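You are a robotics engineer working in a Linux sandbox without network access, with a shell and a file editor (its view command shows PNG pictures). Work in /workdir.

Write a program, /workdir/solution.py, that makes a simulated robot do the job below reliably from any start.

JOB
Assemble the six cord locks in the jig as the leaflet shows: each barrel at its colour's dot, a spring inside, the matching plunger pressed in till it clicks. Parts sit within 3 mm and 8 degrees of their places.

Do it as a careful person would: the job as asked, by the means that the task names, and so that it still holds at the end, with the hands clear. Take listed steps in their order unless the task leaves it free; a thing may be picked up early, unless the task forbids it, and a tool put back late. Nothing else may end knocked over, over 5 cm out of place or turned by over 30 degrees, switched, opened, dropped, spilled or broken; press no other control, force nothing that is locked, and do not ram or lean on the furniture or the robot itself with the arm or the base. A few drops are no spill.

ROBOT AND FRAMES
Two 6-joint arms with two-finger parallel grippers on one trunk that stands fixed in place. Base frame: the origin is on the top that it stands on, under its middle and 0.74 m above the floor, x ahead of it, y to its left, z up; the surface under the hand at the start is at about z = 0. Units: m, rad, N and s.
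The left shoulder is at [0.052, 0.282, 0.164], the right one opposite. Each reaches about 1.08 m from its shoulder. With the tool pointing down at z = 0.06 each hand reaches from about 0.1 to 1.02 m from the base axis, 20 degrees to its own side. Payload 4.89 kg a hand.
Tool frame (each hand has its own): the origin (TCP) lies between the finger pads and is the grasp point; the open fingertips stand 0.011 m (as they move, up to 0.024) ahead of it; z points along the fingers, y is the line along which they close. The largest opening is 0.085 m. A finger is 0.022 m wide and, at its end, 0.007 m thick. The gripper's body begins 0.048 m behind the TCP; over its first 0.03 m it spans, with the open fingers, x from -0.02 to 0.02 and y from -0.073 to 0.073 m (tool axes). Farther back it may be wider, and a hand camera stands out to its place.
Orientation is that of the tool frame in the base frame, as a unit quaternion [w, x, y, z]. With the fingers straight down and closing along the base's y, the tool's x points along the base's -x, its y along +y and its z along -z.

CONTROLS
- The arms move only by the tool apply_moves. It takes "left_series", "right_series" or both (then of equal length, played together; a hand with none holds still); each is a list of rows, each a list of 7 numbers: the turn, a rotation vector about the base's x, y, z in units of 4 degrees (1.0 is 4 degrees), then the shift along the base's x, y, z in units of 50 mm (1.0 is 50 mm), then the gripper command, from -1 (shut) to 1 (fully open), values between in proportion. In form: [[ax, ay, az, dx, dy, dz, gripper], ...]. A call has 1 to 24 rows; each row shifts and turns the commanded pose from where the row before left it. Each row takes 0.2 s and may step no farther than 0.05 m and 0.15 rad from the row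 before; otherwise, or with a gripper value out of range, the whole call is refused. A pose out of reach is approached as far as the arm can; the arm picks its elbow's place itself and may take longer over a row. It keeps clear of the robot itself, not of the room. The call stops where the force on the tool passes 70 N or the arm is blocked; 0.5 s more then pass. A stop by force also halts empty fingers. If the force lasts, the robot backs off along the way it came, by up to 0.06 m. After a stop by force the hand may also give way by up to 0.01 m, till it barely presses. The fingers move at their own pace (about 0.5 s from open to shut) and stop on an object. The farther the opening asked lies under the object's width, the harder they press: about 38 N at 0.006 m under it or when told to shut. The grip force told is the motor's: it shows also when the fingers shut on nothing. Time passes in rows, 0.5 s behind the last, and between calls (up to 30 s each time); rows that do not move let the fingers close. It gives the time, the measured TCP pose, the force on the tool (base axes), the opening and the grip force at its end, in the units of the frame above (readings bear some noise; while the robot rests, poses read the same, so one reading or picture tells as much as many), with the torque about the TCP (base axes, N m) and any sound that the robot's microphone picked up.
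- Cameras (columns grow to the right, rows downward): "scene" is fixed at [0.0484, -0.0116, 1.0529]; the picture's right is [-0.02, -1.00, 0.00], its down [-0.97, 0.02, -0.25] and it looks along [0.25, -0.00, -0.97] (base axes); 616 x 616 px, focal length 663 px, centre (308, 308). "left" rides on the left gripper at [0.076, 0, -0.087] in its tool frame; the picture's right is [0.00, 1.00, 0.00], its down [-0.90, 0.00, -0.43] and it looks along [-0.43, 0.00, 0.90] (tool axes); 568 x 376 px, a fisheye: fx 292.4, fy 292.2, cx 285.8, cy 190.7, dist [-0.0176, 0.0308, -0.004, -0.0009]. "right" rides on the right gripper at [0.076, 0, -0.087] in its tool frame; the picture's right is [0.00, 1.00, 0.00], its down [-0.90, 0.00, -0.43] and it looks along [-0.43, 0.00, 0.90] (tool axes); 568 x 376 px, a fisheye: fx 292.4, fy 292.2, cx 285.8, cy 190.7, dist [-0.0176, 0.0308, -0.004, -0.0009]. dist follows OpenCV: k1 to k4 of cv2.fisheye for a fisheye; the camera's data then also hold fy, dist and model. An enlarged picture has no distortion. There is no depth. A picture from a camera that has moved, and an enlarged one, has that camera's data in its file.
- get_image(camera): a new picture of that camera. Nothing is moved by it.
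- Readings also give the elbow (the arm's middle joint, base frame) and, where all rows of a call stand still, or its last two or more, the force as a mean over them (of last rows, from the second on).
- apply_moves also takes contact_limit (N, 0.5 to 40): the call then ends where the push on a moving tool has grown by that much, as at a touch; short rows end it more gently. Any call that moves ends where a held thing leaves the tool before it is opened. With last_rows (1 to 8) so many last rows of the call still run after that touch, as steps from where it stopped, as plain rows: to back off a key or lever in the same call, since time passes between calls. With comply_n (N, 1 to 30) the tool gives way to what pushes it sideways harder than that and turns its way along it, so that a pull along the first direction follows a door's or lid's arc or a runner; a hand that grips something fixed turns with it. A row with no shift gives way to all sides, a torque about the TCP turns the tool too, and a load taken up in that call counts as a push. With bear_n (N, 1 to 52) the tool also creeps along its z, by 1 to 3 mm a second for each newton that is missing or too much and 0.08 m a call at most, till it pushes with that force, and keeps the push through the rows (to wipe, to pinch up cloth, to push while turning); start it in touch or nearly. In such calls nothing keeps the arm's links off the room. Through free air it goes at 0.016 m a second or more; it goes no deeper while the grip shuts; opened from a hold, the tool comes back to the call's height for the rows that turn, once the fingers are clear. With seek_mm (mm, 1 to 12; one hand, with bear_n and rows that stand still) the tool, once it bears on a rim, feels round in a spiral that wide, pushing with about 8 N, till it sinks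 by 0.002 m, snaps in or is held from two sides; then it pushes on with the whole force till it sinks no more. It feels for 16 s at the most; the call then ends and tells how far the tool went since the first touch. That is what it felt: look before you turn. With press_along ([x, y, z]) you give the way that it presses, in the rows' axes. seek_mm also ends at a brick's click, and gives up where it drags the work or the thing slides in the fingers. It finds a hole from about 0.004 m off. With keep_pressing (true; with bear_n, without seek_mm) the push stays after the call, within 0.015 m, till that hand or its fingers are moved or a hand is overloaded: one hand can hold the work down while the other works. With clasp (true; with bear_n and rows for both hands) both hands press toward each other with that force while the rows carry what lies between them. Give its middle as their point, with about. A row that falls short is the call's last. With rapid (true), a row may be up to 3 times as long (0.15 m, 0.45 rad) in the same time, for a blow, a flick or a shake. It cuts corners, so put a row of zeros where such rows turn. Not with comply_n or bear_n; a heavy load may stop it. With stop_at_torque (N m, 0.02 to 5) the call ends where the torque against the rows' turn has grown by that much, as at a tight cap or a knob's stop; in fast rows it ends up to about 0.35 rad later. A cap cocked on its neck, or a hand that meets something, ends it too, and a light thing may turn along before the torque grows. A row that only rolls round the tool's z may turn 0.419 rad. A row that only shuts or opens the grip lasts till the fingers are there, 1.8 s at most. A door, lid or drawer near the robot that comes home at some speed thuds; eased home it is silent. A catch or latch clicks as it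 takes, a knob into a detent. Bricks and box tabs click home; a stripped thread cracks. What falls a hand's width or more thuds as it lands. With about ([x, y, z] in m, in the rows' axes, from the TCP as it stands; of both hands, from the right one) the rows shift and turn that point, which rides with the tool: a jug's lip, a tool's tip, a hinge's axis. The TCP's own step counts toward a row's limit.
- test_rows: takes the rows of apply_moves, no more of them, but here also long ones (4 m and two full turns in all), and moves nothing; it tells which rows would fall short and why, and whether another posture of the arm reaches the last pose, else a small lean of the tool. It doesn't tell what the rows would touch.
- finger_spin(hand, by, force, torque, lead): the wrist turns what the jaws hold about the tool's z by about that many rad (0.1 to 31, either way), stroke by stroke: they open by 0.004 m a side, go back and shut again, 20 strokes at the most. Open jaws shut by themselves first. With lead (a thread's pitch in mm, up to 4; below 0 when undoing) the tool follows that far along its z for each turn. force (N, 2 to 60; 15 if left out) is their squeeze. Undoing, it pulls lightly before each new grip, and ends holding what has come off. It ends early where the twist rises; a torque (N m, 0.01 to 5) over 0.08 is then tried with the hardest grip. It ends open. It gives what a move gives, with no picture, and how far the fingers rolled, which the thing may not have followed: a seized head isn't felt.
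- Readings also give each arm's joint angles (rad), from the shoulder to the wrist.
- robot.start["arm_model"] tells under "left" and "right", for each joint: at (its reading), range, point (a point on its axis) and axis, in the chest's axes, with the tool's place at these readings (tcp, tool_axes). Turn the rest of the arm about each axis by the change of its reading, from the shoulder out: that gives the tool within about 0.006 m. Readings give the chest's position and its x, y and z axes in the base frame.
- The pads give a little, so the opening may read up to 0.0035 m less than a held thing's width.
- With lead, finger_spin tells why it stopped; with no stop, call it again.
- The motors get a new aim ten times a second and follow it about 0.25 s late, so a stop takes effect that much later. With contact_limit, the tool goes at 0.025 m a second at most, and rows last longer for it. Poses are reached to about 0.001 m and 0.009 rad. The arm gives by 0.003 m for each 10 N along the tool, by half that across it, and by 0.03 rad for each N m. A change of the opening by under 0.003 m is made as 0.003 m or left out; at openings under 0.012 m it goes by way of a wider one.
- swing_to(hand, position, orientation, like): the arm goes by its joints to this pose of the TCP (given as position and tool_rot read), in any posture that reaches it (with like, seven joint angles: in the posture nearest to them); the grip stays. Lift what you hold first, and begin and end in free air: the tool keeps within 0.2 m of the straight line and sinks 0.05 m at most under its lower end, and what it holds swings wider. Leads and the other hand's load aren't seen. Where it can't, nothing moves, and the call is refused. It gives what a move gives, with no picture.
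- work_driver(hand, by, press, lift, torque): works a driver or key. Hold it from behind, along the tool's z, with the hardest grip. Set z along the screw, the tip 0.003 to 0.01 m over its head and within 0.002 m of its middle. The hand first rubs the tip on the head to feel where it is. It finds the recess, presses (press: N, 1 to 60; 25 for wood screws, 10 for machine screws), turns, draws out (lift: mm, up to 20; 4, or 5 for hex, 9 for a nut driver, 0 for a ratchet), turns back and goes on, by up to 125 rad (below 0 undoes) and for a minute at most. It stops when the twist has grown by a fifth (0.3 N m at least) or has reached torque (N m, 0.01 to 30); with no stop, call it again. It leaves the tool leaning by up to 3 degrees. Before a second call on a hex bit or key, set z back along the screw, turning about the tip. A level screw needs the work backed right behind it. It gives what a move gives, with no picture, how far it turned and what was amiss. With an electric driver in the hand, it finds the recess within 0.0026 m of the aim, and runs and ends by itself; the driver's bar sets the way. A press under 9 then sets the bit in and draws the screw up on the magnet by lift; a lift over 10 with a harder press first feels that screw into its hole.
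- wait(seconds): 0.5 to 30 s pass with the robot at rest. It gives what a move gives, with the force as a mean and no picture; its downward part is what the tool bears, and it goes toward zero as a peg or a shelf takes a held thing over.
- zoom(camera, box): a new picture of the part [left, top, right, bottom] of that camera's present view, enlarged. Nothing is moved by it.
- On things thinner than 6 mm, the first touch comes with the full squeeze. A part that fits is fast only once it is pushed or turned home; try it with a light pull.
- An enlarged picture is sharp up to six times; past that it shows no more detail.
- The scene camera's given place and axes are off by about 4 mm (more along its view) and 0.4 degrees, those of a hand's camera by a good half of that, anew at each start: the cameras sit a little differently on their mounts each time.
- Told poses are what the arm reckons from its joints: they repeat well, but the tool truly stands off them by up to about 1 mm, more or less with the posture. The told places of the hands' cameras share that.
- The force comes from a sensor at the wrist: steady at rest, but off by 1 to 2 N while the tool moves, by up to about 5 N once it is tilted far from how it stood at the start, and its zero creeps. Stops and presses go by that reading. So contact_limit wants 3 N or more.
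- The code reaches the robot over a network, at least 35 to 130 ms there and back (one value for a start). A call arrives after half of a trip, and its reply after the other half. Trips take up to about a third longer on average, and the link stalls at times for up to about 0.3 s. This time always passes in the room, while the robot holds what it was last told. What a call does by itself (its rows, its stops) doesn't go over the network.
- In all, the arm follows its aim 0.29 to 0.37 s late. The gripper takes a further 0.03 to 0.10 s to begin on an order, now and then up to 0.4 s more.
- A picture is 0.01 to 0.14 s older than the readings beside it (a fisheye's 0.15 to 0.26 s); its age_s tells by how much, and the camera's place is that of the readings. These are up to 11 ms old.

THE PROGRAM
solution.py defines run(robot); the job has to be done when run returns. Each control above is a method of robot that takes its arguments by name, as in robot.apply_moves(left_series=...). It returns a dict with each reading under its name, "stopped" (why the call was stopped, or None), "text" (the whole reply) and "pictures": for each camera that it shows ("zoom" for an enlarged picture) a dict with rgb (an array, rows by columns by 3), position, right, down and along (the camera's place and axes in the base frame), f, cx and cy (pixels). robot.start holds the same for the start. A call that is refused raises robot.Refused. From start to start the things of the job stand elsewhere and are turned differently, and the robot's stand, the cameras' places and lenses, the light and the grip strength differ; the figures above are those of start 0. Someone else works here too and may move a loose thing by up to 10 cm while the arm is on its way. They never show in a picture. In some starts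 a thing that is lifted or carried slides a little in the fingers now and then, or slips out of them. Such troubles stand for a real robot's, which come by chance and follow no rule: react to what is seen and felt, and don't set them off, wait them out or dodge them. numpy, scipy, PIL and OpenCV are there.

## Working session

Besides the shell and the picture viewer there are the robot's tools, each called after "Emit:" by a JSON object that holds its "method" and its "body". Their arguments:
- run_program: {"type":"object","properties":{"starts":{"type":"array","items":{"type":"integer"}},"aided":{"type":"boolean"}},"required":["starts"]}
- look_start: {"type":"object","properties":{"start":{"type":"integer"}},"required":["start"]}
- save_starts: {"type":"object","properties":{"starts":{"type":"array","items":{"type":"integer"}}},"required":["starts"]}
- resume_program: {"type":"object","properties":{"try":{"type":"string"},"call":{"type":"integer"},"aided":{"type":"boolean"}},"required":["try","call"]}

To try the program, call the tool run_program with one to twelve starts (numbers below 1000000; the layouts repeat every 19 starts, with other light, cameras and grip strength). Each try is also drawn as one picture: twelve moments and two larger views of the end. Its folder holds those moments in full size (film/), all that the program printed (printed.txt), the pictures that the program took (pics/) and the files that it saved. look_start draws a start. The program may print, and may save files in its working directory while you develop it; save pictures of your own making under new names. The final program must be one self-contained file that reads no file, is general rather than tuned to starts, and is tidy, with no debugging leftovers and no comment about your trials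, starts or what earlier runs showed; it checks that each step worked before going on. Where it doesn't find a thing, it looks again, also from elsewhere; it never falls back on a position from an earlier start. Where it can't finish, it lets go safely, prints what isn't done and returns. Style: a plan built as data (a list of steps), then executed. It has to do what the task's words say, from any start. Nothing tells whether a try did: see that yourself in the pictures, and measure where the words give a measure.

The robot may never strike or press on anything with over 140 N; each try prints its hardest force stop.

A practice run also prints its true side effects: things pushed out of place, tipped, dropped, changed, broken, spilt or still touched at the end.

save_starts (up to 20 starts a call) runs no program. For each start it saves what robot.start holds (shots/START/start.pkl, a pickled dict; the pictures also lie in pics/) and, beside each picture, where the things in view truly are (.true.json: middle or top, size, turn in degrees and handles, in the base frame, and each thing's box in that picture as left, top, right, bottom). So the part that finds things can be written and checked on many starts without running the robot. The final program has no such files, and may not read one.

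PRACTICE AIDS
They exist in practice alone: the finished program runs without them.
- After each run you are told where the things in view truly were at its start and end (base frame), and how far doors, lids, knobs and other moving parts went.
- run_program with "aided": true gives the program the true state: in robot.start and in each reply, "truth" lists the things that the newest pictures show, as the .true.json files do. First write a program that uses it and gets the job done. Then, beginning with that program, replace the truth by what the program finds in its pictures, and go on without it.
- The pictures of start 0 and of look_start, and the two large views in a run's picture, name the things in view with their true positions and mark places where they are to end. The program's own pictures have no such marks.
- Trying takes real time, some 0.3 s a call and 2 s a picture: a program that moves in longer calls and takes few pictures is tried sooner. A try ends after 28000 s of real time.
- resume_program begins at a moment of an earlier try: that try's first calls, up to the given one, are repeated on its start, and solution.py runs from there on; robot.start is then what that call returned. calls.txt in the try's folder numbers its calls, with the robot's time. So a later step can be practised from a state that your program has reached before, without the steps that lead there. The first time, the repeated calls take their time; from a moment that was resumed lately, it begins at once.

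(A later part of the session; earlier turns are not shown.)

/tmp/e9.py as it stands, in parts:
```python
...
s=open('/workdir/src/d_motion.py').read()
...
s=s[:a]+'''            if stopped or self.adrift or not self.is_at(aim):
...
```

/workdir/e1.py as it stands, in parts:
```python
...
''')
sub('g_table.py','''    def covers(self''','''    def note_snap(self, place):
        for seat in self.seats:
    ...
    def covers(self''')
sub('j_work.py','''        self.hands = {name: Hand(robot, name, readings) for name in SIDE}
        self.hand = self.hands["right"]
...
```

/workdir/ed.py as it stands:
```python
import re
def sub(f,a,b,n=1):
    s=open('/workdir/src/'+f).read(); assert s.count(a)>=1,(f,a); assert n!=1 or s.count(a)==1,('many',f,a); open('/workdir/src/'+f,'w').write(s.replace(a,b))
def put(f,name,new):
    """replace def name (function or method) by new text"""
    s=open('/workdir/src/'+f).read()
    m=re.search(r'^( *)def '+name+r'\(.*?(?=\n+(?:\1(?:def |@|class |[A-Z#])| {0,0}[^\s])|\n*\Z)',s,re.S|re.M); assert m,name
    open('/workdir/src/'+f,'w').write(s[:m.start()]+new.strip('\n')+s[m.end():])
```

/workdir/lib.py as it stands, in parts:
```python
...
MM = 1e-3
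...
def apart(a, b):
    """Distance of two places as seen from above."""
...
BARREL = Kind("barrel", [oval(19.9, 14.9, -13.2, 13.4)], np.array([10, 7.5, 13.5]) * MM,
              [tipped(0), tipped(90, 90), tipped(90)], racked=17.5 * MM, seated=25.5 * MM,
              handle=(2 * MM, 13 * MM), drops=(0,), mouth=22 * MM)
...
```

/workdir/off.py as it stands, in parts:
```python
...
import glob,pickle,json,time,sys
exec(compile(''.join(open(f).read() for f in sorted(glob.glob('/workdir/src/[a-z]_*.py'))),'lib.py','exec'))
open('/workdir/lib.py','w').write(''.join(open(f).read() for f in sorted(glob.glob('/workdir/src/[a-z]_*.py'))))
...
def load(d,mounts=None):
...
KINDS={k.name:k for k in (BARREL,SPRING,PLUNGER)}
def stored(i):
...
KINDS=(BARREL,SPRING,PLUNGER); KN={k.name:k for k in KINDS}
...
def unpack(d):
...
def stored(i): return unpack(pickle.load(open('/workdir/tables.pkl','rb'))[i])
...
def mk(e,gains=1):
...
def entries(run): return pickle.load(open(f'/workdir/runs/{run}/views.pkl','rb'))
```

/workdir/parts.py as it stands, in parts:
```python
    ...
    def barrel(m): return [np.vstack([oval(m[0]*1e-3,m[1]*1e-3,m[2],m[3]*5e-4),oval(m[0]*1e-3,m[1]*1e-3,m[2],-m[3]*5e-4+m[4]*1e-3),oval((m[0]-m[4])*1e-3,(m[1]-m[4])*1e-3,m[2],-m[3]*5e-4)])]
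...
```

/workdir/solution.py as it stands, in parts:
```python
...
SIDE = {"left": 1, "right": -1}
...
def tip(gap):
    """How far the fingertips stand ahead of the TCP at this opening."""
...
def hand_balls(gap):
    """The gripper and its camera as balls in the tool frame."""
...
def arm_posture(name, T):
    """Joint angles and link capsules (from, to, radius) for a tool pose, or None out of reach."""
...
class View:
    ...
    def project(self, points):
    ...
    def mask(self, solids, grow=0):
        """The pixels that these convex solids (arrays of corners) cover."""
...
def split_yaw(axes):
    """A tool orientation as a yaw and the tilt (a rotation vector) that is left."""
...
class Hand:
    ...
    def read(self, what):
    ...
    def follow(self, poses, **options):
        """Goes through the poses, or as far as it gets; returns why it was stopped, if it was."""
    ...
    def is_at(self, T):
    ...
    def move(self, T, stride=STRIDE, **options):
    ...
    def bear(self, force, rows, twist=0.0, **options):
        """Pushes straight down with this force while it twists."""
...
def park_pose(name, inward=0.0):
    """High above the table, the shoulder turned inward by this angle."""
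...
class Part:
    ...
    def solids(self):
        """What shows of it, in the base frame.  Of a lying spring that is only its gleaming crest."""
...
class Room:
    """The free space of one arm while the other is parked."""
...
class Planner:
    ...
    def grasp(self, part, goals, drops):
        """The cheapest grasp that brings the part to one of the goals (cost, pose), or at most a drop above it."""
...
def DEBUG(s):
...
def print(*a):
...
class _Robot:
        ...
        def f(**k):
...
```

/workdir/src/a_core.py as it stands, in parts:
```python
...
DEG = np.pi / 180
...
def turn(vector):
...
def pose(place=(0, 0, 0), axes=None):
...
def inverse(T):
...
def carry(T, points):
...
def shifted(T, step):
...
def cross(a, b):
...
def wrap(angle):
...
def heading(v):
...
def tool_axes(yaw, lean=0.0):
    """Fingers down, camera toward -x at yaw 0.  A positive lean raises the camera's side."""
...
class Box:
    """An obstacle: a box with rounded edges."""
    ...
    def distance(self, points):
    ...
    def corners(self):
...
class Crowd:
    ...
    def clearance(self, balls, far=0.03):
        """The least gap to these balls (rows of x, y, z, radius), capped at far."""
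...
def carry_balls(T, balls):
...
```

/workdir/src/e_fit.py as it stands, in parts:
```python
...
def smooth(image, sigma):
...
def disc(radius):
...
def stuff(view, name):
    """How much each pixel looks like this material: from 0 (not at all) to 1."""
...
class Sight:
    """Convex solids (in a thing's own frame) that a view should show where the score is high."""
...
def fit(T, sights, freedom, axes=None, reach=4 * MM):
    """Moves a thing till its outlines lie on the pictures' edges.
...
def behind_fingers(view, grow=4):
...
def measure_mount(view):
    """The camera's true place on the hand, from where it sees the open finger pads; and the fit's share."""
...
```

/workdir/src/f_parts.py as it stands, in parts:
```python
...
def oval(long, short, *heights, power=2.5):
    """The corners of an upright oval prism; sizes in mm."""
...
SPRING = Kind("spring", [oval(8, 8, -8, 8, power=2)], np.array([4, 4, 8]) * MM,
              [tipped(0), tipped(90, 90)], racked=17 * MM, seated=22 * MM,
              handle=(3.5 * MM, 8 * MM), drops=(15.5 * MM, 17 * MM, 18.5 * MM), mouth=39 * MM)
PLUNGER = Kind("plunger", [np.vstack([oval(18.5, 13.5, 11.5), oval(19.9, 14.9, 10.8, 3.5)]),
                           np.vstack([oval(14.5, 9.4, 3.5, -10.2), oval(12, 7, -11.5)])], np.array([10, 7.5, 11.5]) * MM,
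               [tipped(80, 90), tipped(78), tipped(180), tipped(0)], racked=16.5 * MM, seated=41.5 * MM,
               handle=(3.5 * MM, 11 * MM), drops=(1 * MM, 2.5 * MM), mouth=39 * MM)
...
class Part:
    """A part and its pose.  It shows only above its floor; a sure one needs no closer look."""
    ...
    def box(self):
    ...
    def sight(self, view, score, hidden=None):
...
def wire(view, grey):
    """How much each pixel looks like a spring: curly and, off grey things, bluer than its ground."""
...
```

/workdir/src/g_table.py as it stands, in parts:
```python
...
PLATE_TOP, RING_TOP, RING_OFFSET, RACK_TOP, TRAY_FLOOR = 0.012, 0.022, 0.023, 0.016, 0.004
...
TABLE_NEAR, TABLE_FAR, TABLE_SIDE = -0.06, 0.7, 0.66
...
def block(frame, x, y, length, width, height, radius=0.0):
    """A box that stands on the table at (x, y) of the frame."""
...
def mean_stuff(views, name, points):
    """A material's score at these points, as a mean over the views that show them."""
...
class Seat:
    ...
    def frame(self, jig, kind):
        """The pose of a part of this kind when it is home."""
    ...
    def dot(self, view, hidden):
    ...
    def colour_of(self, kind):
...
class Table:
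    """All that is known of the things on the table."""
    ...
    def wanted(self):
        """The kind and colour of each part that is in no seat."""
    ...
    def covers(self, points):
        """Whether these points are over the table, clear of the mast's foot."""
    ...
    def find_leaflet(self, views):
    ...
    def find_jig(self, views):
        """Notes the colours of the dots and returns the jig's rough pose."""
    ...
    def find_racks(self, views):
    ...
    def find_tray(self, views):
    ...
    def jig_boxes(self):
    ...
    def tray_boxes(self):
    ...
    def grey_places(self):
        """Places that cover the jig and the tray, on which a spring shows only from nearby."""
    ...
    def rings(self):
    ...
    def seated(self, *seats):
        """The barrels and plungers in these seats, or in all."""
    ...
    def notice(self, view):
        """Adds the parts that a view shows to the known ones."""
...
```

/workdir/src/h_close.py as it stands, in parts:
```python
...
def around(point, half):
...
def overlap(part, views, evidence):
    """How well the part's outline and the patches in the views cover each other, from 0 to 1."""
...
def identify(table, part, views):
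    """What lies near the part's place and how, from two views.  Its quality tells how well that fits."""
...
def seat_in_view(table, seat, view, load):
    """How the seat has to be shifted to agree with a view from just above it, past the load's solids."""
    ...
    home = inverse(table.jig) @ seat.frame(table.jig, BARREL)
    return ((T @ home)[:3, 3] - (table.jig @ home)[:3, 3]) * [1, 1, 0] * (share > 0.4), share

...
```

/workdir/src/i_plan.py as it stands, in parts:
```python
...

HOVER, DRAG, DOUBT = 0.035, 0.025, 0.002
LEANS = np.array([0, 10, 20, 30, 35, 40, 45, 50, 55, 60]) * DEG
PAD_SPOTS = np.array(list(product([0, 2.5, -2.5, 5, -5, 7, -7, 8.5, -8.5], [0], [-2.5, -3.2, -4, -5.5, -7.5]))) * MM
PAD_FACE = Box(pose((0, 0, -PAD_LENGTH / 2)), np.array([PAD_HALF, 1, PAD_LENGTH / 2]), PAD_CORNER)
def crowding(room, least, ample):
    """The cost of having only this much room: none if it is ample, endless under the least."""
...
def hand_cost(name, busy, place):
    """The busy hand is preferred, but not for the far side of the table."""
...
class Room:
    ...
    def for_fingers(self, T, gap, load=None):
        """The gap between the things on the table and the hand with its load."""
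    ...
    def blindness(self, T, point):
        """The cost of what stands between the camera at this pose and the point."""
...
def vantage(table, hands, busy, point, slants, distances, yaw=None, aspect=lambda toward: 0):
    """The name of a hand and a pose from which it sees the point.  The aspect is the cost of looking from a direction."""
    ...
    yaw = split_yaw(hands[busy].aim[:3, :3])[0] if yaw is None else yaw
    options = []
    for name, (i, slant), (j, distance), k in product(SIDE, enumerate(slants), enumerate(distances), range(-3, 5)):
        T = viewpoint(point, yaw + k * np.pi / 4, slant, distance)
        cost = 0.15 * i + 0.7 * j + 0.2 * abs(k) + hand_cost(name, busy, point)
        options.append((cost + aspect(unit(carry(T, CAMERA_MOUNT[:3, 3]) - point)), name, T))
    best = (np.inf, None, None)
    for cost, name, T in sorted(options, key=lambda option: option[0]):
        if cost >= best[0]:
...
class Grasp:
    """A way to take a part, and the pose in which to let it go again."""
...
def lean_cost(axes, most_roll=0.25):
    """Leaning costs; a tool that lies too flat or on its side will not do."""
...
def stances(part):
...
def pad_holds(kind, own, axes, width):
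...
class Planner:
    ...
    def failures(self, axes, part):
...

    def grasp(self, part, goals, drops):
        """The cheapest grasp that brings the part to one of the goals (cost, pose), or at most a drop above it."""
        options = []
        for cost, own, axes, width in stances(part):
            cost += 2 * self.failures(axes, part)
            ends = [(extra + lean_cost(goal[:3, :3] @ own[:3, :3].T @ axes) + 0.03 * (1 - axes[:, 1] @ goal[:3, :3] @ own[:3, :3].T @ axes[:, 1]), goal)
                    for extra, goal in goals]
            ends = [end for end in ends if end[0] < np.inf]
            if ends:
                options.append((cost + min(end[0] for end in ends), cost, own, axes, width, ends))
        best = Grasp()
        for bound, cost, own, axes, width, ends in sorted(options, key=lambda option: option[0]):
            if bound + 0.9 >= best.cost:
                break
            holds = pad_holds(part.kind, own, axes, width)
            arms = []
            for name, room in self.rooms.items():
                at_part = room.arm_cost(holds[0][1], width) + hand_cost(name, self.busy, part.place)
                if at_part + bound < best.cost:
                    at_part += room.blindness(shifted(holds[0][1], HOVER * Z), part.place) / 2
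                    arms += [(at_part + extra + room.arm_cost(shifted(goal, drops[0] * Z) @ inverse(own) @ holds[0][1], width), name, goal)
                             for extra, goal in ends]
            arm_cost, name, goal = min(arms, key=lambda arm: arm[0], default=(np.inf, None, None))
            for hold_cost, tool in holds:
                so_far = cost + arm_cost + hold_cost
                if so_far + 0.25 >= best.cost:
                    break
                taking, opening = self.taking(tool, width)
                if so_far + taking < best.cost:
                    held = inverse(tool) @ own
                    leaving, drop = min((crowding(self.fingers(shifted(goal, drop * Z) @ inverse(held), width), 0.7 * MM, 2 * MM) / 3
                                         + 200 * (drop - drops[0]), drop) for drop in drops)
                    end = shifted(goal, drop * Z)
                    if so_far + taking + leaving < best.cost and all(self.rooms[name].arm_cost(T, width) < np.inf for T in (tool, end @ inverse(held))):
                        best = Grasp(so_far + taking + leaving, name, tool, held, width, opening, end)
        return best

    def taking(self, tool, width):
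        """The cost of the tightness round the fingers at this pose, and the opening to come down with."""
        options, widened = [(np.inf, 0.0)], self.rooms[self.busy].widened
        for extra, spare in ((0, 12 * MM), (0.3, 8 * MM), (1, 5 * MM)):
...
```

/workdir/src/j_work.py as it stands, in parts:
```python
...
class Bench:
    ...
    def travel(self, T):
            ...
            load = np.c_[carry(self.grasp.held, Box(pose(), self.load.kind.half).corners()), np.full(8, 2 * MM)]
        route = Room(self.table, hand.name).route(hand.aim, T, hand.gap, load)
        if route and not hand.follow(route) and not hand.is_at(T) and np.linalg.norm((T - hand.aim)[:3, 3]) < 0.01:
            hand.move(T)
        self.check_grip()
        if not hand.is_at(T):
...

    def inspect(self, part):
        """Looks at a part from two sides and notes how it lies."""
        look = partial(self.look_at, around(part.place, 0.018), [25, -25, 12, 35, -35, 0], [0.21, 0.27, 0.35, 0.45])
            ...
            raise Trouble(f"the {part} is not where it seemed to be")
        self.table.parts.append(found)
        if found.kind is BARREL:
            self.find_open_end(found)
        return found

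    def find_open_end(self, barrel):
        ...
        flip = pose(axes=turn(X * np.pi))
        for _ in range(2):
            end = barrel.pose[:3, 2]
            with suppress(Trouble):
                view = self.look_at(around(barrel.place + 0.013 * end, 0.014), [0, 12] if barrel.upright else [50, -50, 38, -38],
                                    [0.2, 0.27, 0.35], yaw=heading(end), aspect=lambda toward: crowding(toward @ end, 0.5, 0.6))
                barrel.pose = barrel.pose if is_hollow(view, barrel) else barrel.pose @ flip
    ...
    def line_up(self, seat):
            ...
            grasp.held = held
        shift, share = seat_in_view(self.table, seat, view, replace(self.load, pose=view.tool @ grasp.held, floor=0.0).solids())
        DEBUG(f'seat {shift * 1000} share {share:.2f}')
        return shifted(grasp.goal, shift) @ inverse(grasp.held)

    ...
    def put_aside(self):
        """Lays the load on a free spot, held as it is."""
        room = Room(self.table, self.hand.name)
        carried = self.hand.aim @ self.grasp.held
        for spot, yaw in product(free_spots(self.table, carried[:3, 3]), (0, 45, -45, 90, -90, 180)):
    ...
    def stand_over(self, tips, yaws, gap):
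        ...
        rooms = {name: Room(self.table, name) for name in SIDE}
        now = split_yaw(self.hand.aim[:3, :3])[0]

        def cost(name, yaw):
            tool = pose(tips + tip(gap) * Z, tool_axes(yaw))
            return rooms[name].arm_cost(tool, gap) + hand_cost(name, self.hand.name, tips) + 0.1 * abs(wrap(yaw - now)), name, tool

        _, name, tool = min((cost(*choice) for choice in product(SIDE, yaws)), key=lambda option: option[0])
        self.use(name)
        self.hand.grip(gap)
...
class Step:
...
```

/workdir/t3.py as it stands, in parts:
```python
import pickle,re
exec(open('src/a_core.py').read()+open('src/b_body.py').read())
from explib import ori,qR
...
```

View /workdir/v/a.png

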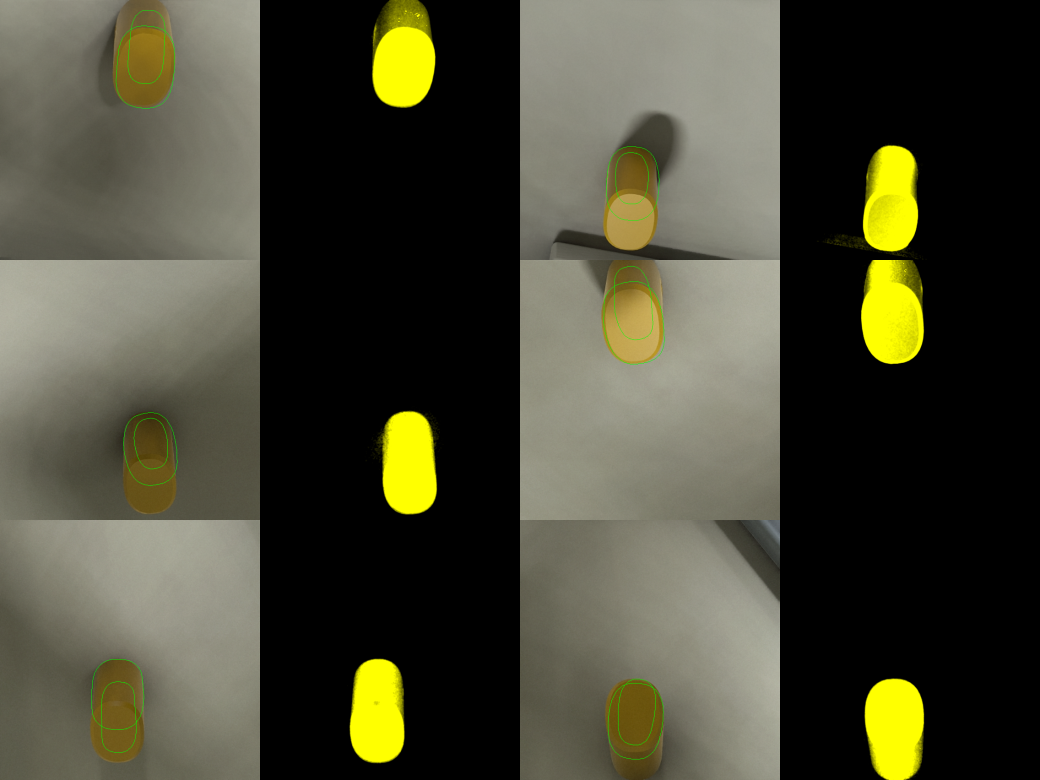

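```bash
cd /workdir && python3 - <<'E'
from ed import *
sub('j_work.py','''    def inspect(self, part):
        """Looks at a part from two sides and notes how it lies."""''','''    def inspect(self, part, again=True):
        """Looks at a part from two sides, again if it was off their middle, and notes how it lies."""''')
sub('j_work.py','''        self.table.parts.append(found)
        if found.kind is BARREL:''','''        self.table.parts.append(found)
        if again and apart(found.place, part.place) > 9 * MM:
            return self.inspect(found, again=False)
        if found.kind is BARREL:''')
E
grep -B7 -A4 "fell short" runs/038_start106/log.txt | cut -c1-190; echo; grep -B9 -A6 "no blue barrel" runs/038_start109/log.txt | grep -v "search" | sed -E 's/ +/ /g' | cut -c1-150; echo;  grep -B6 -A7 "has turned" runs/038_start97/log.txt | sed -E 's/ +/ /g' | cut -c1-150
```

```text
[969 v123 c709] top plunger share 1.00 off 1.7 0.4
[977 v123 c714] press 4 force 20 [-0.8, -1.6, 20.5] z 53.1 False
[977 v123 c715] >> apply_moves heard=snap stopped=
[979 v123 c715] press 4 force 35 [-3.4, -3.1, 36.5] z 51.9 True
[997 v125 c724] inspect red plunger -> red plunger [ 246.4 -381.5    6.9] axis [ 5.  -8.5  1.7] x [ 8.6  4.8 -1.7] q 0.94
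[997 v125 c724] red plunger for 5 at [ 246.4 -381.5    6.9] right c2.6 -59/50>0/-30 
[1019 v125 c729] SHORT right aim [260.  -0.  85.] -21/40 is [262.5  -0.4  87.1] -21/40 J [0.54, 0.24, 0.0, 2.05, 1.81, 1.04, 0.77]
[1019 v125 c729] !! set the plunger in seat 6: the arm fell short
[1029 v127 c735] inspect red plunger -> red plunger [ 247.1 -381.7    6.2] axis [ 4.9 -8.6  1.7] x [ 8.7  4.8 -0.7] q 0.97
[1029 v127 c735] red plunger for 5 at [ 247.1 -381.7    6.2] right c4.1 120/-35>-180/45 
[1036 v128 c738] refit [-1.3  0.9 -0. ] 0 q 0.99
[1042 v128 c743] grip gap 19.5 of 19.9 F 21.4 off [-0.2 -0.   0.9]

[699 v83 c420] inspect blue barrel -> blue barrel [350.1 280.6 13.9] axis [-0. 0. 10.] x [10. 0.1 0. ] q 0.92
[708 v84 c424] hollow 119 128
[708 v84 c424] blue barrel for 3 at [350.1 280.6 13.9] left c20.6 1/0>0/-0 STAGE
[733 v85 c428] refit [-0.4 -0.3 -0. ] -0 q 0.92
[740 v85 c433] grip gap 14.8 of 14.9 F 18.1 off [0.6 0. 0.1]
[742 v85 c435] DROP blue barrel at [350.9 280.4 84.9]
[744 v85 c437] weak gap 10.4 asked 10.4 F 0.1
[744 v85 c437] !! set the barrel in seat 4: it is not in the fingers
[754 v87 c444] inspect blue plunger -> blue plunger [393.4 -68.7 7.3] axis [5.7 8. 1.7] x [-8.2 5.7 0.6] q 0.84
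[754 v87 c444] !! set the barrel in seat 4: no blue barrel is to be found
[792 v97 c475] survey 10 views 15 parts racks 2 tray True lacking {}
[805 v99 c482] inspect blue barrel -> blue barrel [336.8 245. 7.6] axis [ 1.8 9.8 -0. ] x [-9.8 1.8 -0.4] q 0.95
[809 v100 c485] hollow 25 65
[809 v100 c485] blue barrel for 3 at [336.8 245. 7.6] left c2.9 80/50>-0/-40 
[814 v101 c489] refit [-0.7 -0.2 -0. ] -0 q 0.97
[821 v101 c494] grip gap 19.6 of 19.9 F 20.0 off [-0.4 0. 0.8]

[552 v64 c371] survey 10 views 6 parts racks 2 tray True lacking {}
[565 v66 c378] inspect yellow plunger -> yellow plunger [ 232.7 -131.4 21.6] axis [-9. 4.2 -0.4] x [-4. -8.7 -2.8] q 0.93
[565 v66 c378] yellow plunger for 0 at [ 232.7 -131.4 21.6] right c3.3 155/45>-0/-47 
[574 v67 c382] refit [-0.8 0.2 -0. ] 0 q 1.00
[581 v67 c387] grip gap 14.9 of 19.9 F 3.5 off [-0.6 0. 0.6]
[581 v67 c387] weak gap 14.9 asked 13.9 F 3.5
[581 v67 c387] !! set the plunger in seat 1: it has turned in the fingers
[585 v67 c389] weak gap 14.9 asked 13.9 F 3.7
[589 v67 c391] weak gap 14.9 asked 13.9 F 3.7
[602 v69 c401] inspect yellow plunger -> yellow plunger [ 312.5 -139.8 9.2] axis [-8.8 4.3 2.2] x [-2.8 -1.1 -9.5] q 0.96
[602 v69 c401] yellow plunger for 0 at [ 312.5 -139.8 9.2] right c2.0 154/40>90/-38 
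[607 v70 c405] refit [-0.1 -0.3 -0. ] 1 q 1.00
[615 v70 c410] grip gap 15.2 of 14.9 F 24.6 off [-0.5 0. 0.6]
[621 v71 c414] TRUE held yellow plunger [ 0.5 -1.2 -0.6] tilt 3 yaw -94.0
```

```bash
cd /workdir && python3 - <<'E'
from ed import *
sub('j_work.py','''        route = Room(self.table, hand.name).route(hand.aim, T, hand.gap, load)
        if route and not hand.follow(route) and not hand.is_at(T) and np.linalg.norm((T - hand.aim)[:3, 3]) < 0.01:
            hand.move(T)
''','''        for _ in range(2):
            route = Room(self.table, hand.name).route(hand.aim, T, hand.gap, load)
            if not route or hand.follow(route) or hand.is_at(T):
                break
''')
sub('j_work.py','''        shift, share = seat_in_view(self.table, seat, view, replace(self.load, pose=view.tool @ grasp.held, floor=0.0).solids())
        DEBUG(f'seat {shift * 1000} share {share:.2f}')
''','''        load = replace(self.load, pose=view.tool @ grasp.held, floor=0.0)
        shift = seat_in_view(self.table, seat, view, load.solids())
        DEBUG(f'seat {shift * 1000}')
''')
sub('h_close.py',"* [1, 1, 0] * (share > 0.4), share","* [1, 1, 0] * (share > 0.4)")
E
cat > final.sh <<'E'
#!/bin/bash
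# final.sh: solution.py = modules without the development log lines
cat src/[a-z]_*.py | grep -v 'DEBUG(' > solution.py
E
chmod +x final.sh; grep -n "" src/*.py | grep -v "DEBUG(" | awk -F: '{l=$0; sub(/^[^:]*:[^:]*:/,"",l); if (length(l)>120) c++; if (length(l)>130) d++} END{print c, d}'; for f in src/*.py; do grep -n "" $f | grep -v "DEBUG(" | awk -v f=$(basename $f | cut -c1) '{l=$0; sub(/^[0-9]*:/,"",l); if (length(l)>120) print f $0}'; done
```

```text
54 21
a103:    return Box(pose((a + b) / 2, np.c_[x, cross(z, x), z]), (radius, radius, np.linalg.norm(b - a) / 2 + radius), radius)
e116:            push = np.stack([np.sum((view.project(points + 1e-4 * axis) - pixels) * normals, 1) for axis in axes.T], 1) / 1e-4
e153:    backs = [np.array([(x, side * (y + dy), z) for x in (-0.004, 0.014) for dy in (0.0045, 0.03) for z in (end - 0.004, end - 0.05)])
f43:                           np.vstack([oval(14.5, 9.4, 3.5, -10.2), oval(12, 7, -11.5)])], np.array([10, 7.5, 11.5]) * MM,
f87:    down, across = np.gradient((smooth(light, max(0.8, 0.15 * mm)) - smooth(light, max(1.6, 0.4 * mm))) * max(1, 0.2 * mm))
g118:        return [(kind, seat.colour_of(kind)) for seat in self.seats for kind in KINDS if kind not in seat.holds and not seat.cocked]
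g137:        self.leaflet = Box(frame @ pose(axes=turn(Y * 30 * DEG)) @ pose((0.075, 0, 0.15)), np.array([0.078, 0.213, 0.158]))
g145:        jig = max((row, row @ pose(axes=turn(Z * np.pi))), key=lambda T: mean_stuff(views, "dark", carry(T, rings)).mean())
g153:        grid = np.stack(np.meshgrid(np.arange(0, TABLE_FAR, cell), np.arange(-TABLE_SIDE, TABLE_SIDE, cell), RACK_TOP), -1)[:, :, 0]
g154:        wood = cv2.morphologyEx(np.uint8((mean_stuff(views, "wood", grid) > 0.55) & self.covers(grid)), cv2.MORPH_OPEN, disc(2))
g160:                    self.racks[kind] = block(pose((*corners.mean(0), 0), turn(Z * heading(long))), 0, 0, *size, RACK_TOP)
g182:        return places + [carry(self.tray, place) for place in product((-0.045, 0.045), (-0.03, 0.03), [0]) if self.tray is not None]
g221:        return wire(view, view.mask([box.corners() for box in self.jig_boxes() + self.tray_boxes()], int(2 * mm))), hidden
g262:                same = [known for known in self.parts if known.colour == colour and apart(known.place, part.place) < 8 * MM]
h15:    walls = [box.corners() for box in (*table.racks.values(), *table.jig_boxes()[:1], *table.tray_boxes()[1:], *table.rings())
h16:             if 2 * box.half[2] > part.floor + MM and box.distance(part.place + toward * [MM, MM, 0]) < box.distance(part.place)]
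h50:    missing = Counter(table.wanted()) - Counter((other.kind, other.colour) for other in table.parts if other.sure and other is not part)
h58:        T, _ = fit(guess.pose, [guess.sight(view, *seen) for view, seen in zip(views, evidence)], freedom, axes, reach=3 * MM)
h60:        odds = (0 if resting else 0.1 if guess.kind is SPRING else 0.025) + 0.08 * ((guess.kind, guess.colour) not in missing)
h81:    """Where a held part sits in the tool frame, and the share of its outline that shows this.  It may have slid down."""
h99:    standing = {other: view.mask([solid for part in table.seated(other) for solid in part.solids()], grow) for other in near}
h106:        hidden |= view.mask([carry(barrel.pose, oval(23, 18, -5, -1))], grow) & ~view.mask([carry(barrel.pose, oval(24, 19, 5, 16))])
h107:        sights.append(Sight(view, [carry(inverse(table.jig), solid) for solid in barrel.solids()], stuff(view, seat.colour), hidden))
h123:    """A seated part in a view from straight above: its pose, whether that fits its seat, and whether its paint shows at all."""
h135:    """What a view from straight above shows in a seat: its kinds of parts (None if they are amiss), and the poses seen."""
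i26:        self.barred = [joints for joints in table.barred[name] if np.linalg.norm(joints - arm_posture(name, park_pose(name))[0]) > 0.4]
i95:        for detour, level, *backward in product(detours, (0.085, 0.11, 0.15, 0.22, 0.32, 0.45), (False, True), (False, True)):
i110:    """The name of a hand and a pose from which it sees the point.  The aspect is the cost of looking from a direction."""
i178:    covered = np.clip(-PAD_FACE.distance(((handle - middle) @ axes + PAD_SPOTS[:, None]).reshape(-1, 3)) / (3.5 * MM), 0, 1)
i181:    return [(costs[k], pose(middle - axes @ (PAD_SPOTS[k] + tip(width) * Z), axes)) for k in np.argsort(costs) if covered[k] > 0.35]
i207:        return sum(apart(T[:3, 3], part.place) < 0.04 and np.linalg.norm(rotvec(axes @ T[:3, :3].T)) < 25 * DEG for T in self.failed)
i214:            ends = [(extra + lean_cost(goal[:3, :3] @ own[:3, :3].T @ axes) + 0.03 * (1 - axes[:, 1] @ goal[:3, :3] @ own[:3, :3].T @ axes[:, 1]), goal)
i229:                    arms += [(at_part + extra + room.arm_cost(shifted(goal, drops[0] * Z) @ inverse(own) @ holds[0][1], width), name, goal)
i239:                    leaving, drop = min((crowding(self.fingers(shifted(goal, drop * Z) @ inverse(held), width), 0.7 * MM, 2 * MM) / 3
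i242:                    if so_far + taking + leaving < best.cost and all(self.rooms[name].arm_cost(T, width) < np.inf for T in (tool, end @ inverse(held))):
i252:                beside = min(widened.clearance(carry_balls(shifted(tool, 2 * MM * Z), hand_balls(round(gap, 3))), 0.01) for gap in gaps)
i310:                        total += self.rooms[name].arm_cost(tool, opening) + self.rooms[name].arm_cost(way[-1], opening) / 2
i312:                        best = min(best, Grasp(total, name, tool, held, width, opening, way[-1] @ held), key=lambda grasp: grasp.cost)
j78:        name, T = vantage(self.table, self.hands, self.hand.name, np.mean(points, 0), np.array(slants) * DEG, distances, **wishes)
j123:            jig, share = fit(rough, [seat.dot(view, behind_fingers(view)) for seat in table.seats], [4 * MM, 4 * MM, 0, 0, 0, 0.03])
j187:                view = self.look_at(around(barrel.place + 0.013 * end, 0.014), [0, 12] if barrel.upright else [50, -50, 38, -38],
j188:                                    [0.2, 0.27, 0.35], yaw=heading(end), aspect=lambda toward: crowding(toward @ end, 0.5, 0.6))
j198:        """The part to move for this seat, with its pose well known: one that lies in the way, else the surest that suits."""
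j203:        while parts := [part for part in self.candidates() if part.colour == colour and (part.kind is kind or not part.sure)]:
j204:            part = min(parts, key=lambda part: (part.kind is not kind, self.mishaps(part), not part.sure, -part.quality))
j209:            self.given_up, self.empty, self.table.parts = Counter(), [], [part for part in self.table.parts if part.colour != colour]
j230:        """Brings the open fingers round the part, as a last look shows it; returns the part as seen and the pose aimed at."""
j291:        """Turns the load to and fro under a light push till it sinks; returns how far above the level the tool stays."""
j298:                hand.bear(FEEL, 3 + int(abs(angle - turned) / (3 * DEG)), angle - turned, about=(axis - hand.pose[:3, 3]).tolist())
j332:            if room.arm_cost(tool, self.hand.gap) < 2 and room.for_fingers(shifted(tool, 5 * MM * Z), self.hand.gap + 8 * MM) > 3 * MM:
j375:        grasp = planner.plan(seat) if (part.kind, part.colour) == (kind, seat.colour_of(kind)) else planner.to_table(seat)
j396:            return rooms[name].arm_cost(tool, gap) + hand_cost(name, self.hand.name, tips) + 0.1 * abs(wrap(yaw - now)), name, tool
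j490:            return Step(f"set the {kind.name} {where}", partial(bench.fit_part, seat), lambda: kind in seat.holds, after)
j501:        return [barrel, straightening(BARREL, barrel)], [spring], [plunger, straightening(PLUNGER, plunger), press], [check]
```

```bash
cd /workdir && rm -rf src_before && cp -r src src_before && cat > t_reg.py <<'E'
import sys
src=sys.argv[1]
exec(open('off.py').read().replace("/workdir/src/","/workdir/"+src+"/"))
def DEBUG(s): pass
out=[]
def rec(*a): out.append(' '.join(np.array2string(np.round(np.asarray(x,float),6),precision=6) if not isinstance(x,str) else x for x in a))
E=entries('037_start1038')
V=[mk(e) for e in E]
tb=Table(); tb.find_leaflet([V[2],V[5]]); rec(tb.leaflet.frame,tb.leaflet.half)
rec(*measure_mount(V[1]))
S=[v for v,e in zip(V[:16],E[:16]) if e['tag']=='survey']
tb.jig=tb.find_jig(S); tb.find_racks(S); tb.find_tray(S)
for v in S: tb.notice(v)
rec(tb.jig,tb.tray,tb.grey_places(),*[b.frame for b in tb.racks.values()],*[p.pose for p in tb.parts],str(len(tb.wanted())))
for k,(e,v) in enumerate(zip(E,V)):
    if e['table']['jig'] is None: continue
    tb=unpack(e['table'])
    if e['tag']=='inspect' and E[k-1]['tag']=='inspect' and k%2:
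        part=min(tb.parts,key=lambda p:apart(p.place,v.focus)); f=identify(tb,part,[V[k-1],v]); rec(str(f),f.pose,f.quality)
    if e['tag']=='line_up':
        kn,c,held,goal=e['load']; seat=min(tb.seats,key=lambda s:apart(s.frame(tb.jig,BARREL)[:3,3],goal[:3,3]))
        r=seat_in_view(tb,seat,v,Part(KN[kn],c,v.tool@held).solids()); rec(r)
for i in (0,2,15):
    tb=stored(i); tb.barred['left'].append(np.array([0.3,0,2,2,1.5,0]))
    for part in tb.parts[::3]:
        seat=next(s for s in tb.seats if s.colour_of(part.kind)==part.colour)
        pl=Planner(tb,part,'left',[pose(part.place,tool_axes(0))]); g=pl.plan(seat)
        rec(str(part),min(g.cost,99),str(g.hand),*([g.tool,g.goal,g.opening] if g.hand else []))
        if g.hand: rec(Room(tb,g.hand).route(park_pose(g.hand),shifted(g.tool,HOVER*Z),g.opening)[::3])
    g=pl.way_out(); rec(g.cost,g.tool,g.goal)
open(f'/tmp/reg_{src}.txt','w').write('\n'.join(out)); print(len(out))
E
python3 - <<'E'
from ed import *
sub('a_core.py','''    return Box(pose((a + b) / 2, np.c_[x, cross(z, x), z]), (radius, radius, np.linalg.norm(b - a) / 2 + radius), radius)''',
'''    half = (radius, radius, np.linalg.norm(b - a) / 2 + radius)
    return Box(pose((a + b) / 2, np.c_[x, cross(z, x), z]), half, radius)''')
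sub('e_fit.py','''            push = np.stack([np.sum((view.project(points + 1e-4 * axis) - pixels) * normals, 1) for axis in axes.T], 1) / 1e-4''',
'''            nudged = [view.project(points + 1e-4 * axis) - pixels for axis in axes.T]
            push = np.stack([np.sum(step * normals, 1) for step in nudged], 1) / 1e-4''')
sub('e_fit.py','''    backs = [np.array([(x, side * (y + dy), z) for x in (-0.004, 0.014) for dy in (0.0045, 0.03) for z in (end - 0.004, end - 0.05)])
             for side in (1, -1)]
    hidden = view.mask([carry(view.tool, back) for back in backs])''',
'''    back = np.array(list(product((-0.004, 0.014), (y + 0.0045, y + 0.03), (end - 0.004, end - 0.05))))
    hidden = view.mask([carry(view.tool, back * [1, side, 1]) for side in (1, -1)])''')
sub('f_parts.py','''np.vstack([oval(14.5, 9.4, 3.5, -10.2), oval(12, 7, -11.5)])], np.array([10, 7.5, 11.5]) * MM,
''','''np.vstack([oval(14.5, 9.4, 3.5, -10.2), oval(12, 7, -11.5)])],
               np.array([10, 7.5, 11.5]) * MM,
''')
sub('f_parts.py','''    down, across = np.gradient((smooth(light, max(0.8, 0.15 * mm)) - smooth(light, max(1.6, 0.4 * mm))) * max(1, 0.2 * mm))''',
'''    detail = smooth(light, max(0.8, 0.15 * mm)) - smooth(light, max(1.6, 0.4 * mm))
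    down, across = np.gradient(detail * max(1, 0.2 * mm))''')
sub('g_table.py','''        return [(kind, seat.colour_of(kind)) for seat in self.seats for kind in KINDS if kind not in seat.holds and not seat.cocked]''',
'''        return [(kind, seat.colour_of(kind)) for seat, kind in product(self.seats, KINDS)
                if kind not in seat.holds and not seat.cocked]''')
sub('g_table.py','''        self.leaflet = Box(frame @ pose(axes=turn(Y * 30 * DEG)) @ pose((0.075, 0, 0.15)), np.array([0.078, 0.213, 0.158]))''',
'''        leaning = frame @ pose(axes=turn(Y * 30 * DEG))
        self.leaflet = Box(leaning @ pose((0.075, 0, 0.15)), np.array([0.078, 0.213, 0.158]))''')
sub('g_table.py','''        jig = max((row, row @ pose(axes=turn(Z * np.pi))), key=lambda T: mean_stuff(views, "dark", carry(T, rings)).mean())''',
'''        either_way = row, row @ pose(axes=turn(Z * np.pi))
        jig = max(either_way, key=lambda T: mean_stuff(views, "dark", carry(T, rings)).mean())''')
sub('g_table.py','''        grid = np.stack(np.meshgrid(np.arange(0, TABLE_FAR, cell), np.arange(-TABLE_SIDE, TABLE_SIDE, cell), RACK_TOP), -1)[:, :, 0]
        wood = cv2.morphologyEx(np.uint8((mean_stuff(views, "wood", grid) > 0.55) & self.covers(grid)), cv2.MORPH_OPEN, disc(2))''',
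'''        xs, ys = np.arange(0, TABLE_FAR, cell), np.arange(-TABLE_SIDE, TABLE_SIDE, cell)
        grid = np.stack(np.meshgrid(xs, ys, RACK_TOP), -1)[:, :, 0]
        wood = (mean_stuff(views, "wood", grid) > 0.55) & self.covers(grid)
        wood = cv2.morphologyEx(np.uint8(wood), cv2.MORPH_OPEN, disc(2))''')
sub('g_table.py','''                    self.racks[kind] = block(pose((*corners.mean(0), 0), turn(Z * heading(long))), 0, 0, *size, RACK_TOP)''',
'''                    frame = pose((*corners.mean(0), 0), turn(Z * heading(long)))
                    self.racks[kind] = block(frame, 0, 0, *size, RACK_TOP)''')
sub('g_table.py','''        return places + [carry(self.tray, place) for place in product((-0.045, 0.045), (-0.03, 0.03), [0]) if self.tray is not None]''',
'''        if self.tray is not None:
            places += [carry(self.tray, place) for place in product((-0.045, 0.045), (-0.03, 0.03), [0])]
        return places''')
sub('g_table.py','''        return wire(view, view.mask([box.corners() for box in self.jig_boxes() + self.tray_boxes()], int(2 * mm))), hidden''',
'''        grey = view.mask([box.corners() for box in self.jig_boxes() + self.tray_boxes()], int(2 * mm))
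        return wire(view, grey), hidden''')
sub('g_table.py','''                same = [known for known in self.parts if known.colour == colour and apart(known.place, part.place) < 8 * MM]''',
'''                same = [known for known in self.parts
                        if known.colour == colour and apart(known.place, part.place) < 8 * MM]''')
sub('h_close.py','''    walls = [box.corners() for box in (*table.racks.values(), *table.jig_boxes()[:1], *table.tray_boxes()[1:], *table.rings())
             if 2 * box.half[2] > part.floor + MM and box.distance(part.place + toward * [MM, MM, 0]) < box.distance(part.place)]''',
'''    boxes = *table.racks.values(), *table.jig_boxes()[:1], *table.tray_boxes()[1:], *table.rings()
    walls = [box.corners() for box in boxes if 2 * box.half[2] > part.floor + MM
             and box.distance(part.place + toward * [MM, MM, 0]) < box.distance(part.place)]''')
sub('h_close.py','''    missing = Counter(table.wanted()) - Counter((other.kind, other.colour) for other in table.parts if other.sure and other is not part)''',
'''    known = Counter((other.kind, other.colour) for other in table.parts if other.sure and other is not part)
    missing = Counter(table.wanted()) - known''')
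sub('h_close.py','''        T, _ = fit(guess.pose, [guess.sight(view, *seen) for view, seen in zip(views, evidence)], freedom, axes, reach=3 * MM)
        guess = replace(guess, pose=T, sure=True)
        odds = (0 if resting else 0.1 if guess.kind is SPRING else 0.025) + 0.08 * ((guess.kind, guess.colour) not in missing)
        results.append(replace(guess, quality=overlap(guess, views, evidence) - odds))''',
'''        sights = [guess.sight(view, *seen) for view, seen in zip(views, evidence)]
        guess = replace(guess, pose=fit(guess.pose, sights, freedom, axes, reach=3 * MM)[0], sure=True)
        doubt = 0 if resting else 0.1 if guess.kind is SPRING else 0.025
        doubt += 0.08 * ((guess.kind, guess.colour) not in missing)
        results.append(replace(guess, quality=overlap(guess, views, evidence) - doubt))''')
sub('h_close.py','"""Where a held part sits in the tool frame, and the share of its outline that shows this.  It may have slid down."""',
'"""Where a held part, which may have slid, sits in the tool frame; and the share of its outline that shows this."""')
sub('h_close.py','''    standing = {other: view.mask([solid for part in table.seated(other) for solid in part.solids()], grow) for other in near}''',
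'''    standing = {other: view.mask([solid for part in table.seated(other) for solid in part.solids()], grow)
                for other in near}''')
sub('h_close.py','''        hidden |= view.mask([carry(barrel.pose, oval(23, 18, -5, -1))], grow) & ~view.mask([carry(barrel.pose, oval(24, 19, 5, 16))])
        sights.append(Sight(view, [carry(inverse(table.jig), solid) for solid in barrel.solids()], stuff(view, seat.colour), hidden))''',
'''        foot, top = carry(barrel.pose, oval(23, 18, -5, -1)), carry(barrel.pose, oval(24, 19, 5, 16))
        hidden |= view.mask([foot], grow) & ~view.mask([top])
        on_jig = [carry(inverse(table.jig), solid) for solid in barrel.solids()]
        sights.append(Sight(view, on_jig, stuff(view, seat.colour), hidden))''')
sub('h_close.py','"""A seated part in a view from straight above: its pose, whether that fits its seat, and whether its paint shows at all."""',
'"""A seated part seen from above: its pose, whether that fits its seat, and whether its paint shows at all."""')
sub('h_close.py','"""What a view from straight above shows in a seat: its kinds of parts (None if they are amiss), and the poses seen."""',
'"""What a view from above shows in a seat: its kinds of parts (None if they are amiss), and the poses seen."""')
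sub('i_plan.py','''        self.barred = [joints for joints in table.barred[name] if np.linalg.norm(joints - arm_posture(name, park_pose(name))[0]) > 0.4]''',
'''        home = arm_posture(name, park_pose(name))[0]
        self.barred = [joints for joints in table.barred[name] if np.linalg.norm(joints - home) > 0.4]''')
sub('i_plan.py','product(detours, (0.085, 0.11, 0.15, 0.22, 0.32, 0.45), (False, True), (False, True))','product(detours, LEVELS, (False, True), (False, True))')
sub('i_plan.py','HOVER, DRAG, DOUBT = 0.035, 0.025, 0.002\n','HOVER, DRAG, DOUBT = 0.035, 0.025, 0.002\nLEVELS = (0.085, 0.11, 0.15, 0.22, 0.32, 0.45)\n')
sub('i_plan.py','"""The name of a hand and a pose from which it sees the point.  The aspect is the cost of looking from a direction."""',
'"""A hand\'s name and a pose from which it sees the point.  The aspect is the cost of looking from a direction."""')
sub('i_plan.py','''    covered = np.clip(-PAD_FACE.distance(((handle - middle) @ axes + PAD_SPOTS[:, None]).reshape(-1, 3)) / (3.5 * MM), 0, 1)
    covered = covered.reshape(len(PAD_SPOTS), -1).mean(1)''',
'''    on_pad = ((handle - middle) @ axes + PAD_SPOTS[:, None]).reshape(-1, 3)
    covered = np.clip(-PAD_FACE.distance(on_pad) / (3.5 * MM), 0, 1).reshape(len(PAD_SPOTS), -1).mean(1)''')
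sub('i_plan.py','''tip(width) * Z), axes)) for k in np.argsort(costs) if covered[k] > 0.35]''','''tip(width) * Z), axes))
            for k in np.argsort(costs) if covered[k] > 0.35]''')
sub('i_plan.py','''[:3, :3].T)) < 25 * DEG for T in self.failed)''','''[:3, :3].T)) < 25 * DEG
                   for T in self.failed)''')
put('i_plan.py','grasp','''
    def grasp(self, part, goals, drops):
        """The cheapest grasp that brings the part to one of the goals (cost, pose), or at most a drop above it."""
        options = []
        for cost, own, axes, width in stances(part):
            cost += 2 * self.failures(axes, part)
            ends = []
            for extra, goal in goals:
                end_axes = goal[:3, :3] @ own[:3, :3].T @ axes
                if lean_cost(end_axes) < np.inf:
                    ends.append((extra + lean_cost(end_axes) + 0.03 * (1 - axes[:, 1] @ end_axes[:, 1]), goal))
            if ends:
                options.append((cost + min(end[0] for end in ends), cost, own, axes, width, ends))
        best = Grasp()
        for bound, cost, own, axes, width, ends in sorted(options, key=lambda option: option[0]):
            if bound + 0.9 >= best.cost:
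                break
            holds = pad_holds(part.kind, own, axes, width)
            firmest, arms = holds[0][1], []
            for name, room in self.rooms.items():
                at_part = room.arm_cost(firmest, width) + hand_cost(name, self.busy, part.place)
                if at_part + bound < best.cost:
                    at_part += room.blindness(shifted(firmest, HOVER * Z), part.place) / 2
                    for extra, goal in ends:
                        at_goal = room.arm_cost(shifted(goal, drops[0] * Z) @ inverse(own) @ firmest, width)
                        arms.append((at_part + extra + at_goal, name, goal))
            arm_cost, name, goal = min(arms, key=lambda arm: arm[0], default=(np.inf, None, None))
            for hold_cost, tool in holds:
                total = cost + arm_cost + hold_cost
                if total + 0.25 >= best.cost:
                    break
                taking, opening = self.taking(tool, width)
                if total + taking < best.cost:
                    held = inverse(tool) @ own
                    leaving, end = self.leaving(goal, drops, held, width)
                    total += taking + leaving
                    if total < best.cost and all(self.rooms[name].arm_cost(T, width) < np.inf
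                                                 for T in (tool, end @ inverse(held))):
                        best = Grasp(total, name, tool, held, width, opening, end)
        return best
''')
sub('i_plan.py','''                beside = min(widened.clearance(carry_balls(shifted(tool, 2 * MM * Z), hand_balls(round(gap, 3))), 0.01) for gap in gaps)
                options.append((extra + crowding(beside, -1.5 * MM, 3 * MM), width + spare))
        return min(options)
''','''                hands = [carry_balls(shifted(tool, 2 * MM * Z), hand_balls(round(gap, 3))) for gap in gaps]
                beside = min(widened.clearance(balls, 0.01) for balls in hands)
                options.append((extra + crowding(beside, -1.5 * MM, 3 * MM), width + spare))
        return min(options)

    def leaving(self, goal, drops, held, width):
        """The cost of the tightness round the fingers at the goal, and the part's pose in which to let it go."""
        options = []
        for drop in drops:
            room = self.fingers(shifted(goal, drop * Z) @ inverse(held), width)
            options.append((crowding(room, 0.7 * MM, 2 * MM) / 3 + 200 * (drop - drops[0]), drop))
        cost, drop = min(options)
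        return cost, shifted(goal, drop * Z)
''')
sub('i_plan.py','''                        total += self.rooms[name].arm_cost(tool, opening) + self.rooms[name].arm_cost(way[-1], opening) / 2
                        held = inverse(tool) @ part.pose
                        best = min(best, Grasp(total, name, tool, held, width, opening, way[-1] @ held), key=lambda grasp: grasp.cost)
''','''                        room, held = self.rooms[name], inverse(tool) @ part.pose
                        total += room.arm_cost(tool, opening) + room.arm_cost(way[-1], opening) / 2
                        if total < best.cost:
                            best = Grasp(total, name, tool, held, width, opening, way[-1] @ held)
''')
J='j_work.py'
sub(J,'''        name, T = vantage(self.table, self.hands, self.hand.name, np.mean(points, 0), np.array(slants) * DEG, distances, **wishes)''',
'''        point, slants = np.mean(points, 0), np.array(slants) * DEG
        name, T = vantage(self.table, self.hands, self.hand.name, point, slants, distances, **wishes)''')
sub(J,'''            jig, share = fit(rough, [seat.dot(view, behind_fingers(view)) for seat in table.seats], [4 * MM, 4 * MM, 0, 0, 0, 0.03])''',
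'''            dots = [seat.dot(view, behind_fingers(view)) for seat in table.seats]
            jig, share = fit(rough, dots, [4 * MM, 4 * MM, 0, 0, 0, 0.03])''')
sub(J,'''            end = barrel.pose[:3, 2]
            with suppress(Trouble):
                view = self.look_at(around(barrel.place + 0.013 * end, 0.014), [0, 12] if barrel.upright else [50, -50, 38, -38],
                                    [0.2, 0.27, 0.35], yaw=heading(end), aspect=lambda toward: crowding(toward @ end, 0.5, 0.6))''',
'''            end, slants = barrel.pose[:3, 2], [0, 12] if barrel.upright else [50, -50, 38, -38]
            with suppress(Trouble):
                view = self.look_at(around(barrel.place + 0.013 * end, 0.014), slants, [0.2, 0.27, 0.35],
                                    yaw=heading(end), aspect=lambda toward: crowding(toward @ end, 0.5, 0.6))''')
sub(J,'"""The part to move for this seat, with its pose well known: one that lies in the way, else the surest that suits."""',
'"""The part to move for this seat, well located: one that lies in the way, else the surest that suits."""')
sub(J,'''        while parts := [part for part in self.candidates() if part.colour == colour and (part.kind is kind or not part.sure)]:
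            part = min(parts, key=lambda part: (part.kind is not kind, self.mishaps(part), not part.sure, -part.quality))''',
'''        while parts := [p for p in self.candidates() if p.colour == colour and (p.kind is kind or not p.sure)]:
            part = min(parts, key=lambda p: (p.kind is not kind, self.mishaps(p), not p.sure, -p.quality))''')
sub(J,'''            self.given_up, self.empty, self.table.parts = Counter(), [], [part for part in self.table.parts if part.colour != colour]''',
'''            self.given_up, self.empty = Counter(), []
            self.table.parts = [part for part in self.table.parts if part.colour != colour]''')
sub(J,'"""Brings the open fingers round the part, as a last look shows it; returns the part as seen and the pose aimed at."""',
'"""Brings the open fingers round the part as a last look shows it; returns that part and the pose aimed at."""')
sub(J,'"""Turns the load to and fro under a light push till it sinks; returns how far above the level the tool stays."""',
'"""Turns the load to and fro under a light push till it sinks; returns the tool\'s height over the level."""')
sub(J,'''                hand.bear(FEEL, 3 + int(abs(angle - turned) / (3 * DEG)), angle - turned, about=(axis - hand.pose[:3, 3]).tolist())''',
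'''                rows = 3 + int(abs(angle - turned) / (3 * DEG))
                hand.bear(FEEL, rows, angle - turned, about=(axis - hand.pose[:3, 3]).tolist())''')
sub(J,'''        room = Room(self.table, self.hand.name)
        carried =''','''        room, gap = Room(self.table, self.hand.name), self.hand.gap
        carried =''')
sub(J,'room.arm_cost(tool, self.hand.gap) < 2 and room.for_fingers(shifted(tool, 5 * MM * Z), self.hand.gap + 8 * MM) > 3 * MM','room.arm_cost(tool, gap) < 2 and room.for_fingers(shifted(tool, 5 * MM * Z), gap + 8 * MM) > 3 * MM')
sub(J,'''        grasp = planner.plan(seat) if (part.kind, part.colour) == (kind, seat.colour_of(kind)) else planner.to_table(seat)''',
'''        suits = part.kind is kind and part.colour == seat.colour_of(kind)
        grasp = planner.plan(seat) if suits else planner.to_table(seat)''')
sub(J,'''        def cost(name, yaw):
            tool = pose(tips + tip(gap) * Z, tool_axes(yaw))
            return rooms[name].arm_cost(tool, gap) + hand_cost(name, self.hand.name, tips) + 0.1 * abs(wrap(yaw - now)), name, tool

        _, name, tool = min((cost(*choice) for choice in product(SIDE, yaws)), key=lambda option: option[0])
''','''        options = []
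        for name, yaw in product(SIDE, yaws):
            tool = pose(tips + tip(gap) * Z, tool_axes(yaw))
            cost = rooms[name].arm_cost(tool, gap) + hand_cost(name, self.hand.name, tips) + 0.1 * abs(wrap(yaw - now))
            options.append((cost, name, tool))
        _, name, tool = min(options, key=lambda option: option[0])
''')
sub(J,'''        now = split_yaw(self.hand.aim[:3, :3])[0]

        options = []''','''        now, options = split_yaw(self.hand.aim[:3, :3])[0], []''')
sub(J,'''partial(bench.fit_part, seat), lambda: kind in seat.holds, after)''','''partial(bench.fit_part, seat),
                        lambda: kind in seat.holds, after)''')
sub(J,'''        return [barrel, straightening(BARREL, barrel)], [spring], [plunger, straightening(PLUNGER, plunger), press], [check]''',
'''        return ([barrel, straightening(BARREL, barrel)],
                [spring],
                [plunger, straightening(PLUNGER, plunger), press],
                [check])''')
E
(python3 t_reg.py src_before & python3 t_reg.py src; wait); cmp /tmp/reg_src.txt /tmp/reg_src_before.txt && echo same; ./final.sh; awk 'length>120' solution.py; wc solution.py
```

```text
64
64
same
 2012 12445 98586 solution.py
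```

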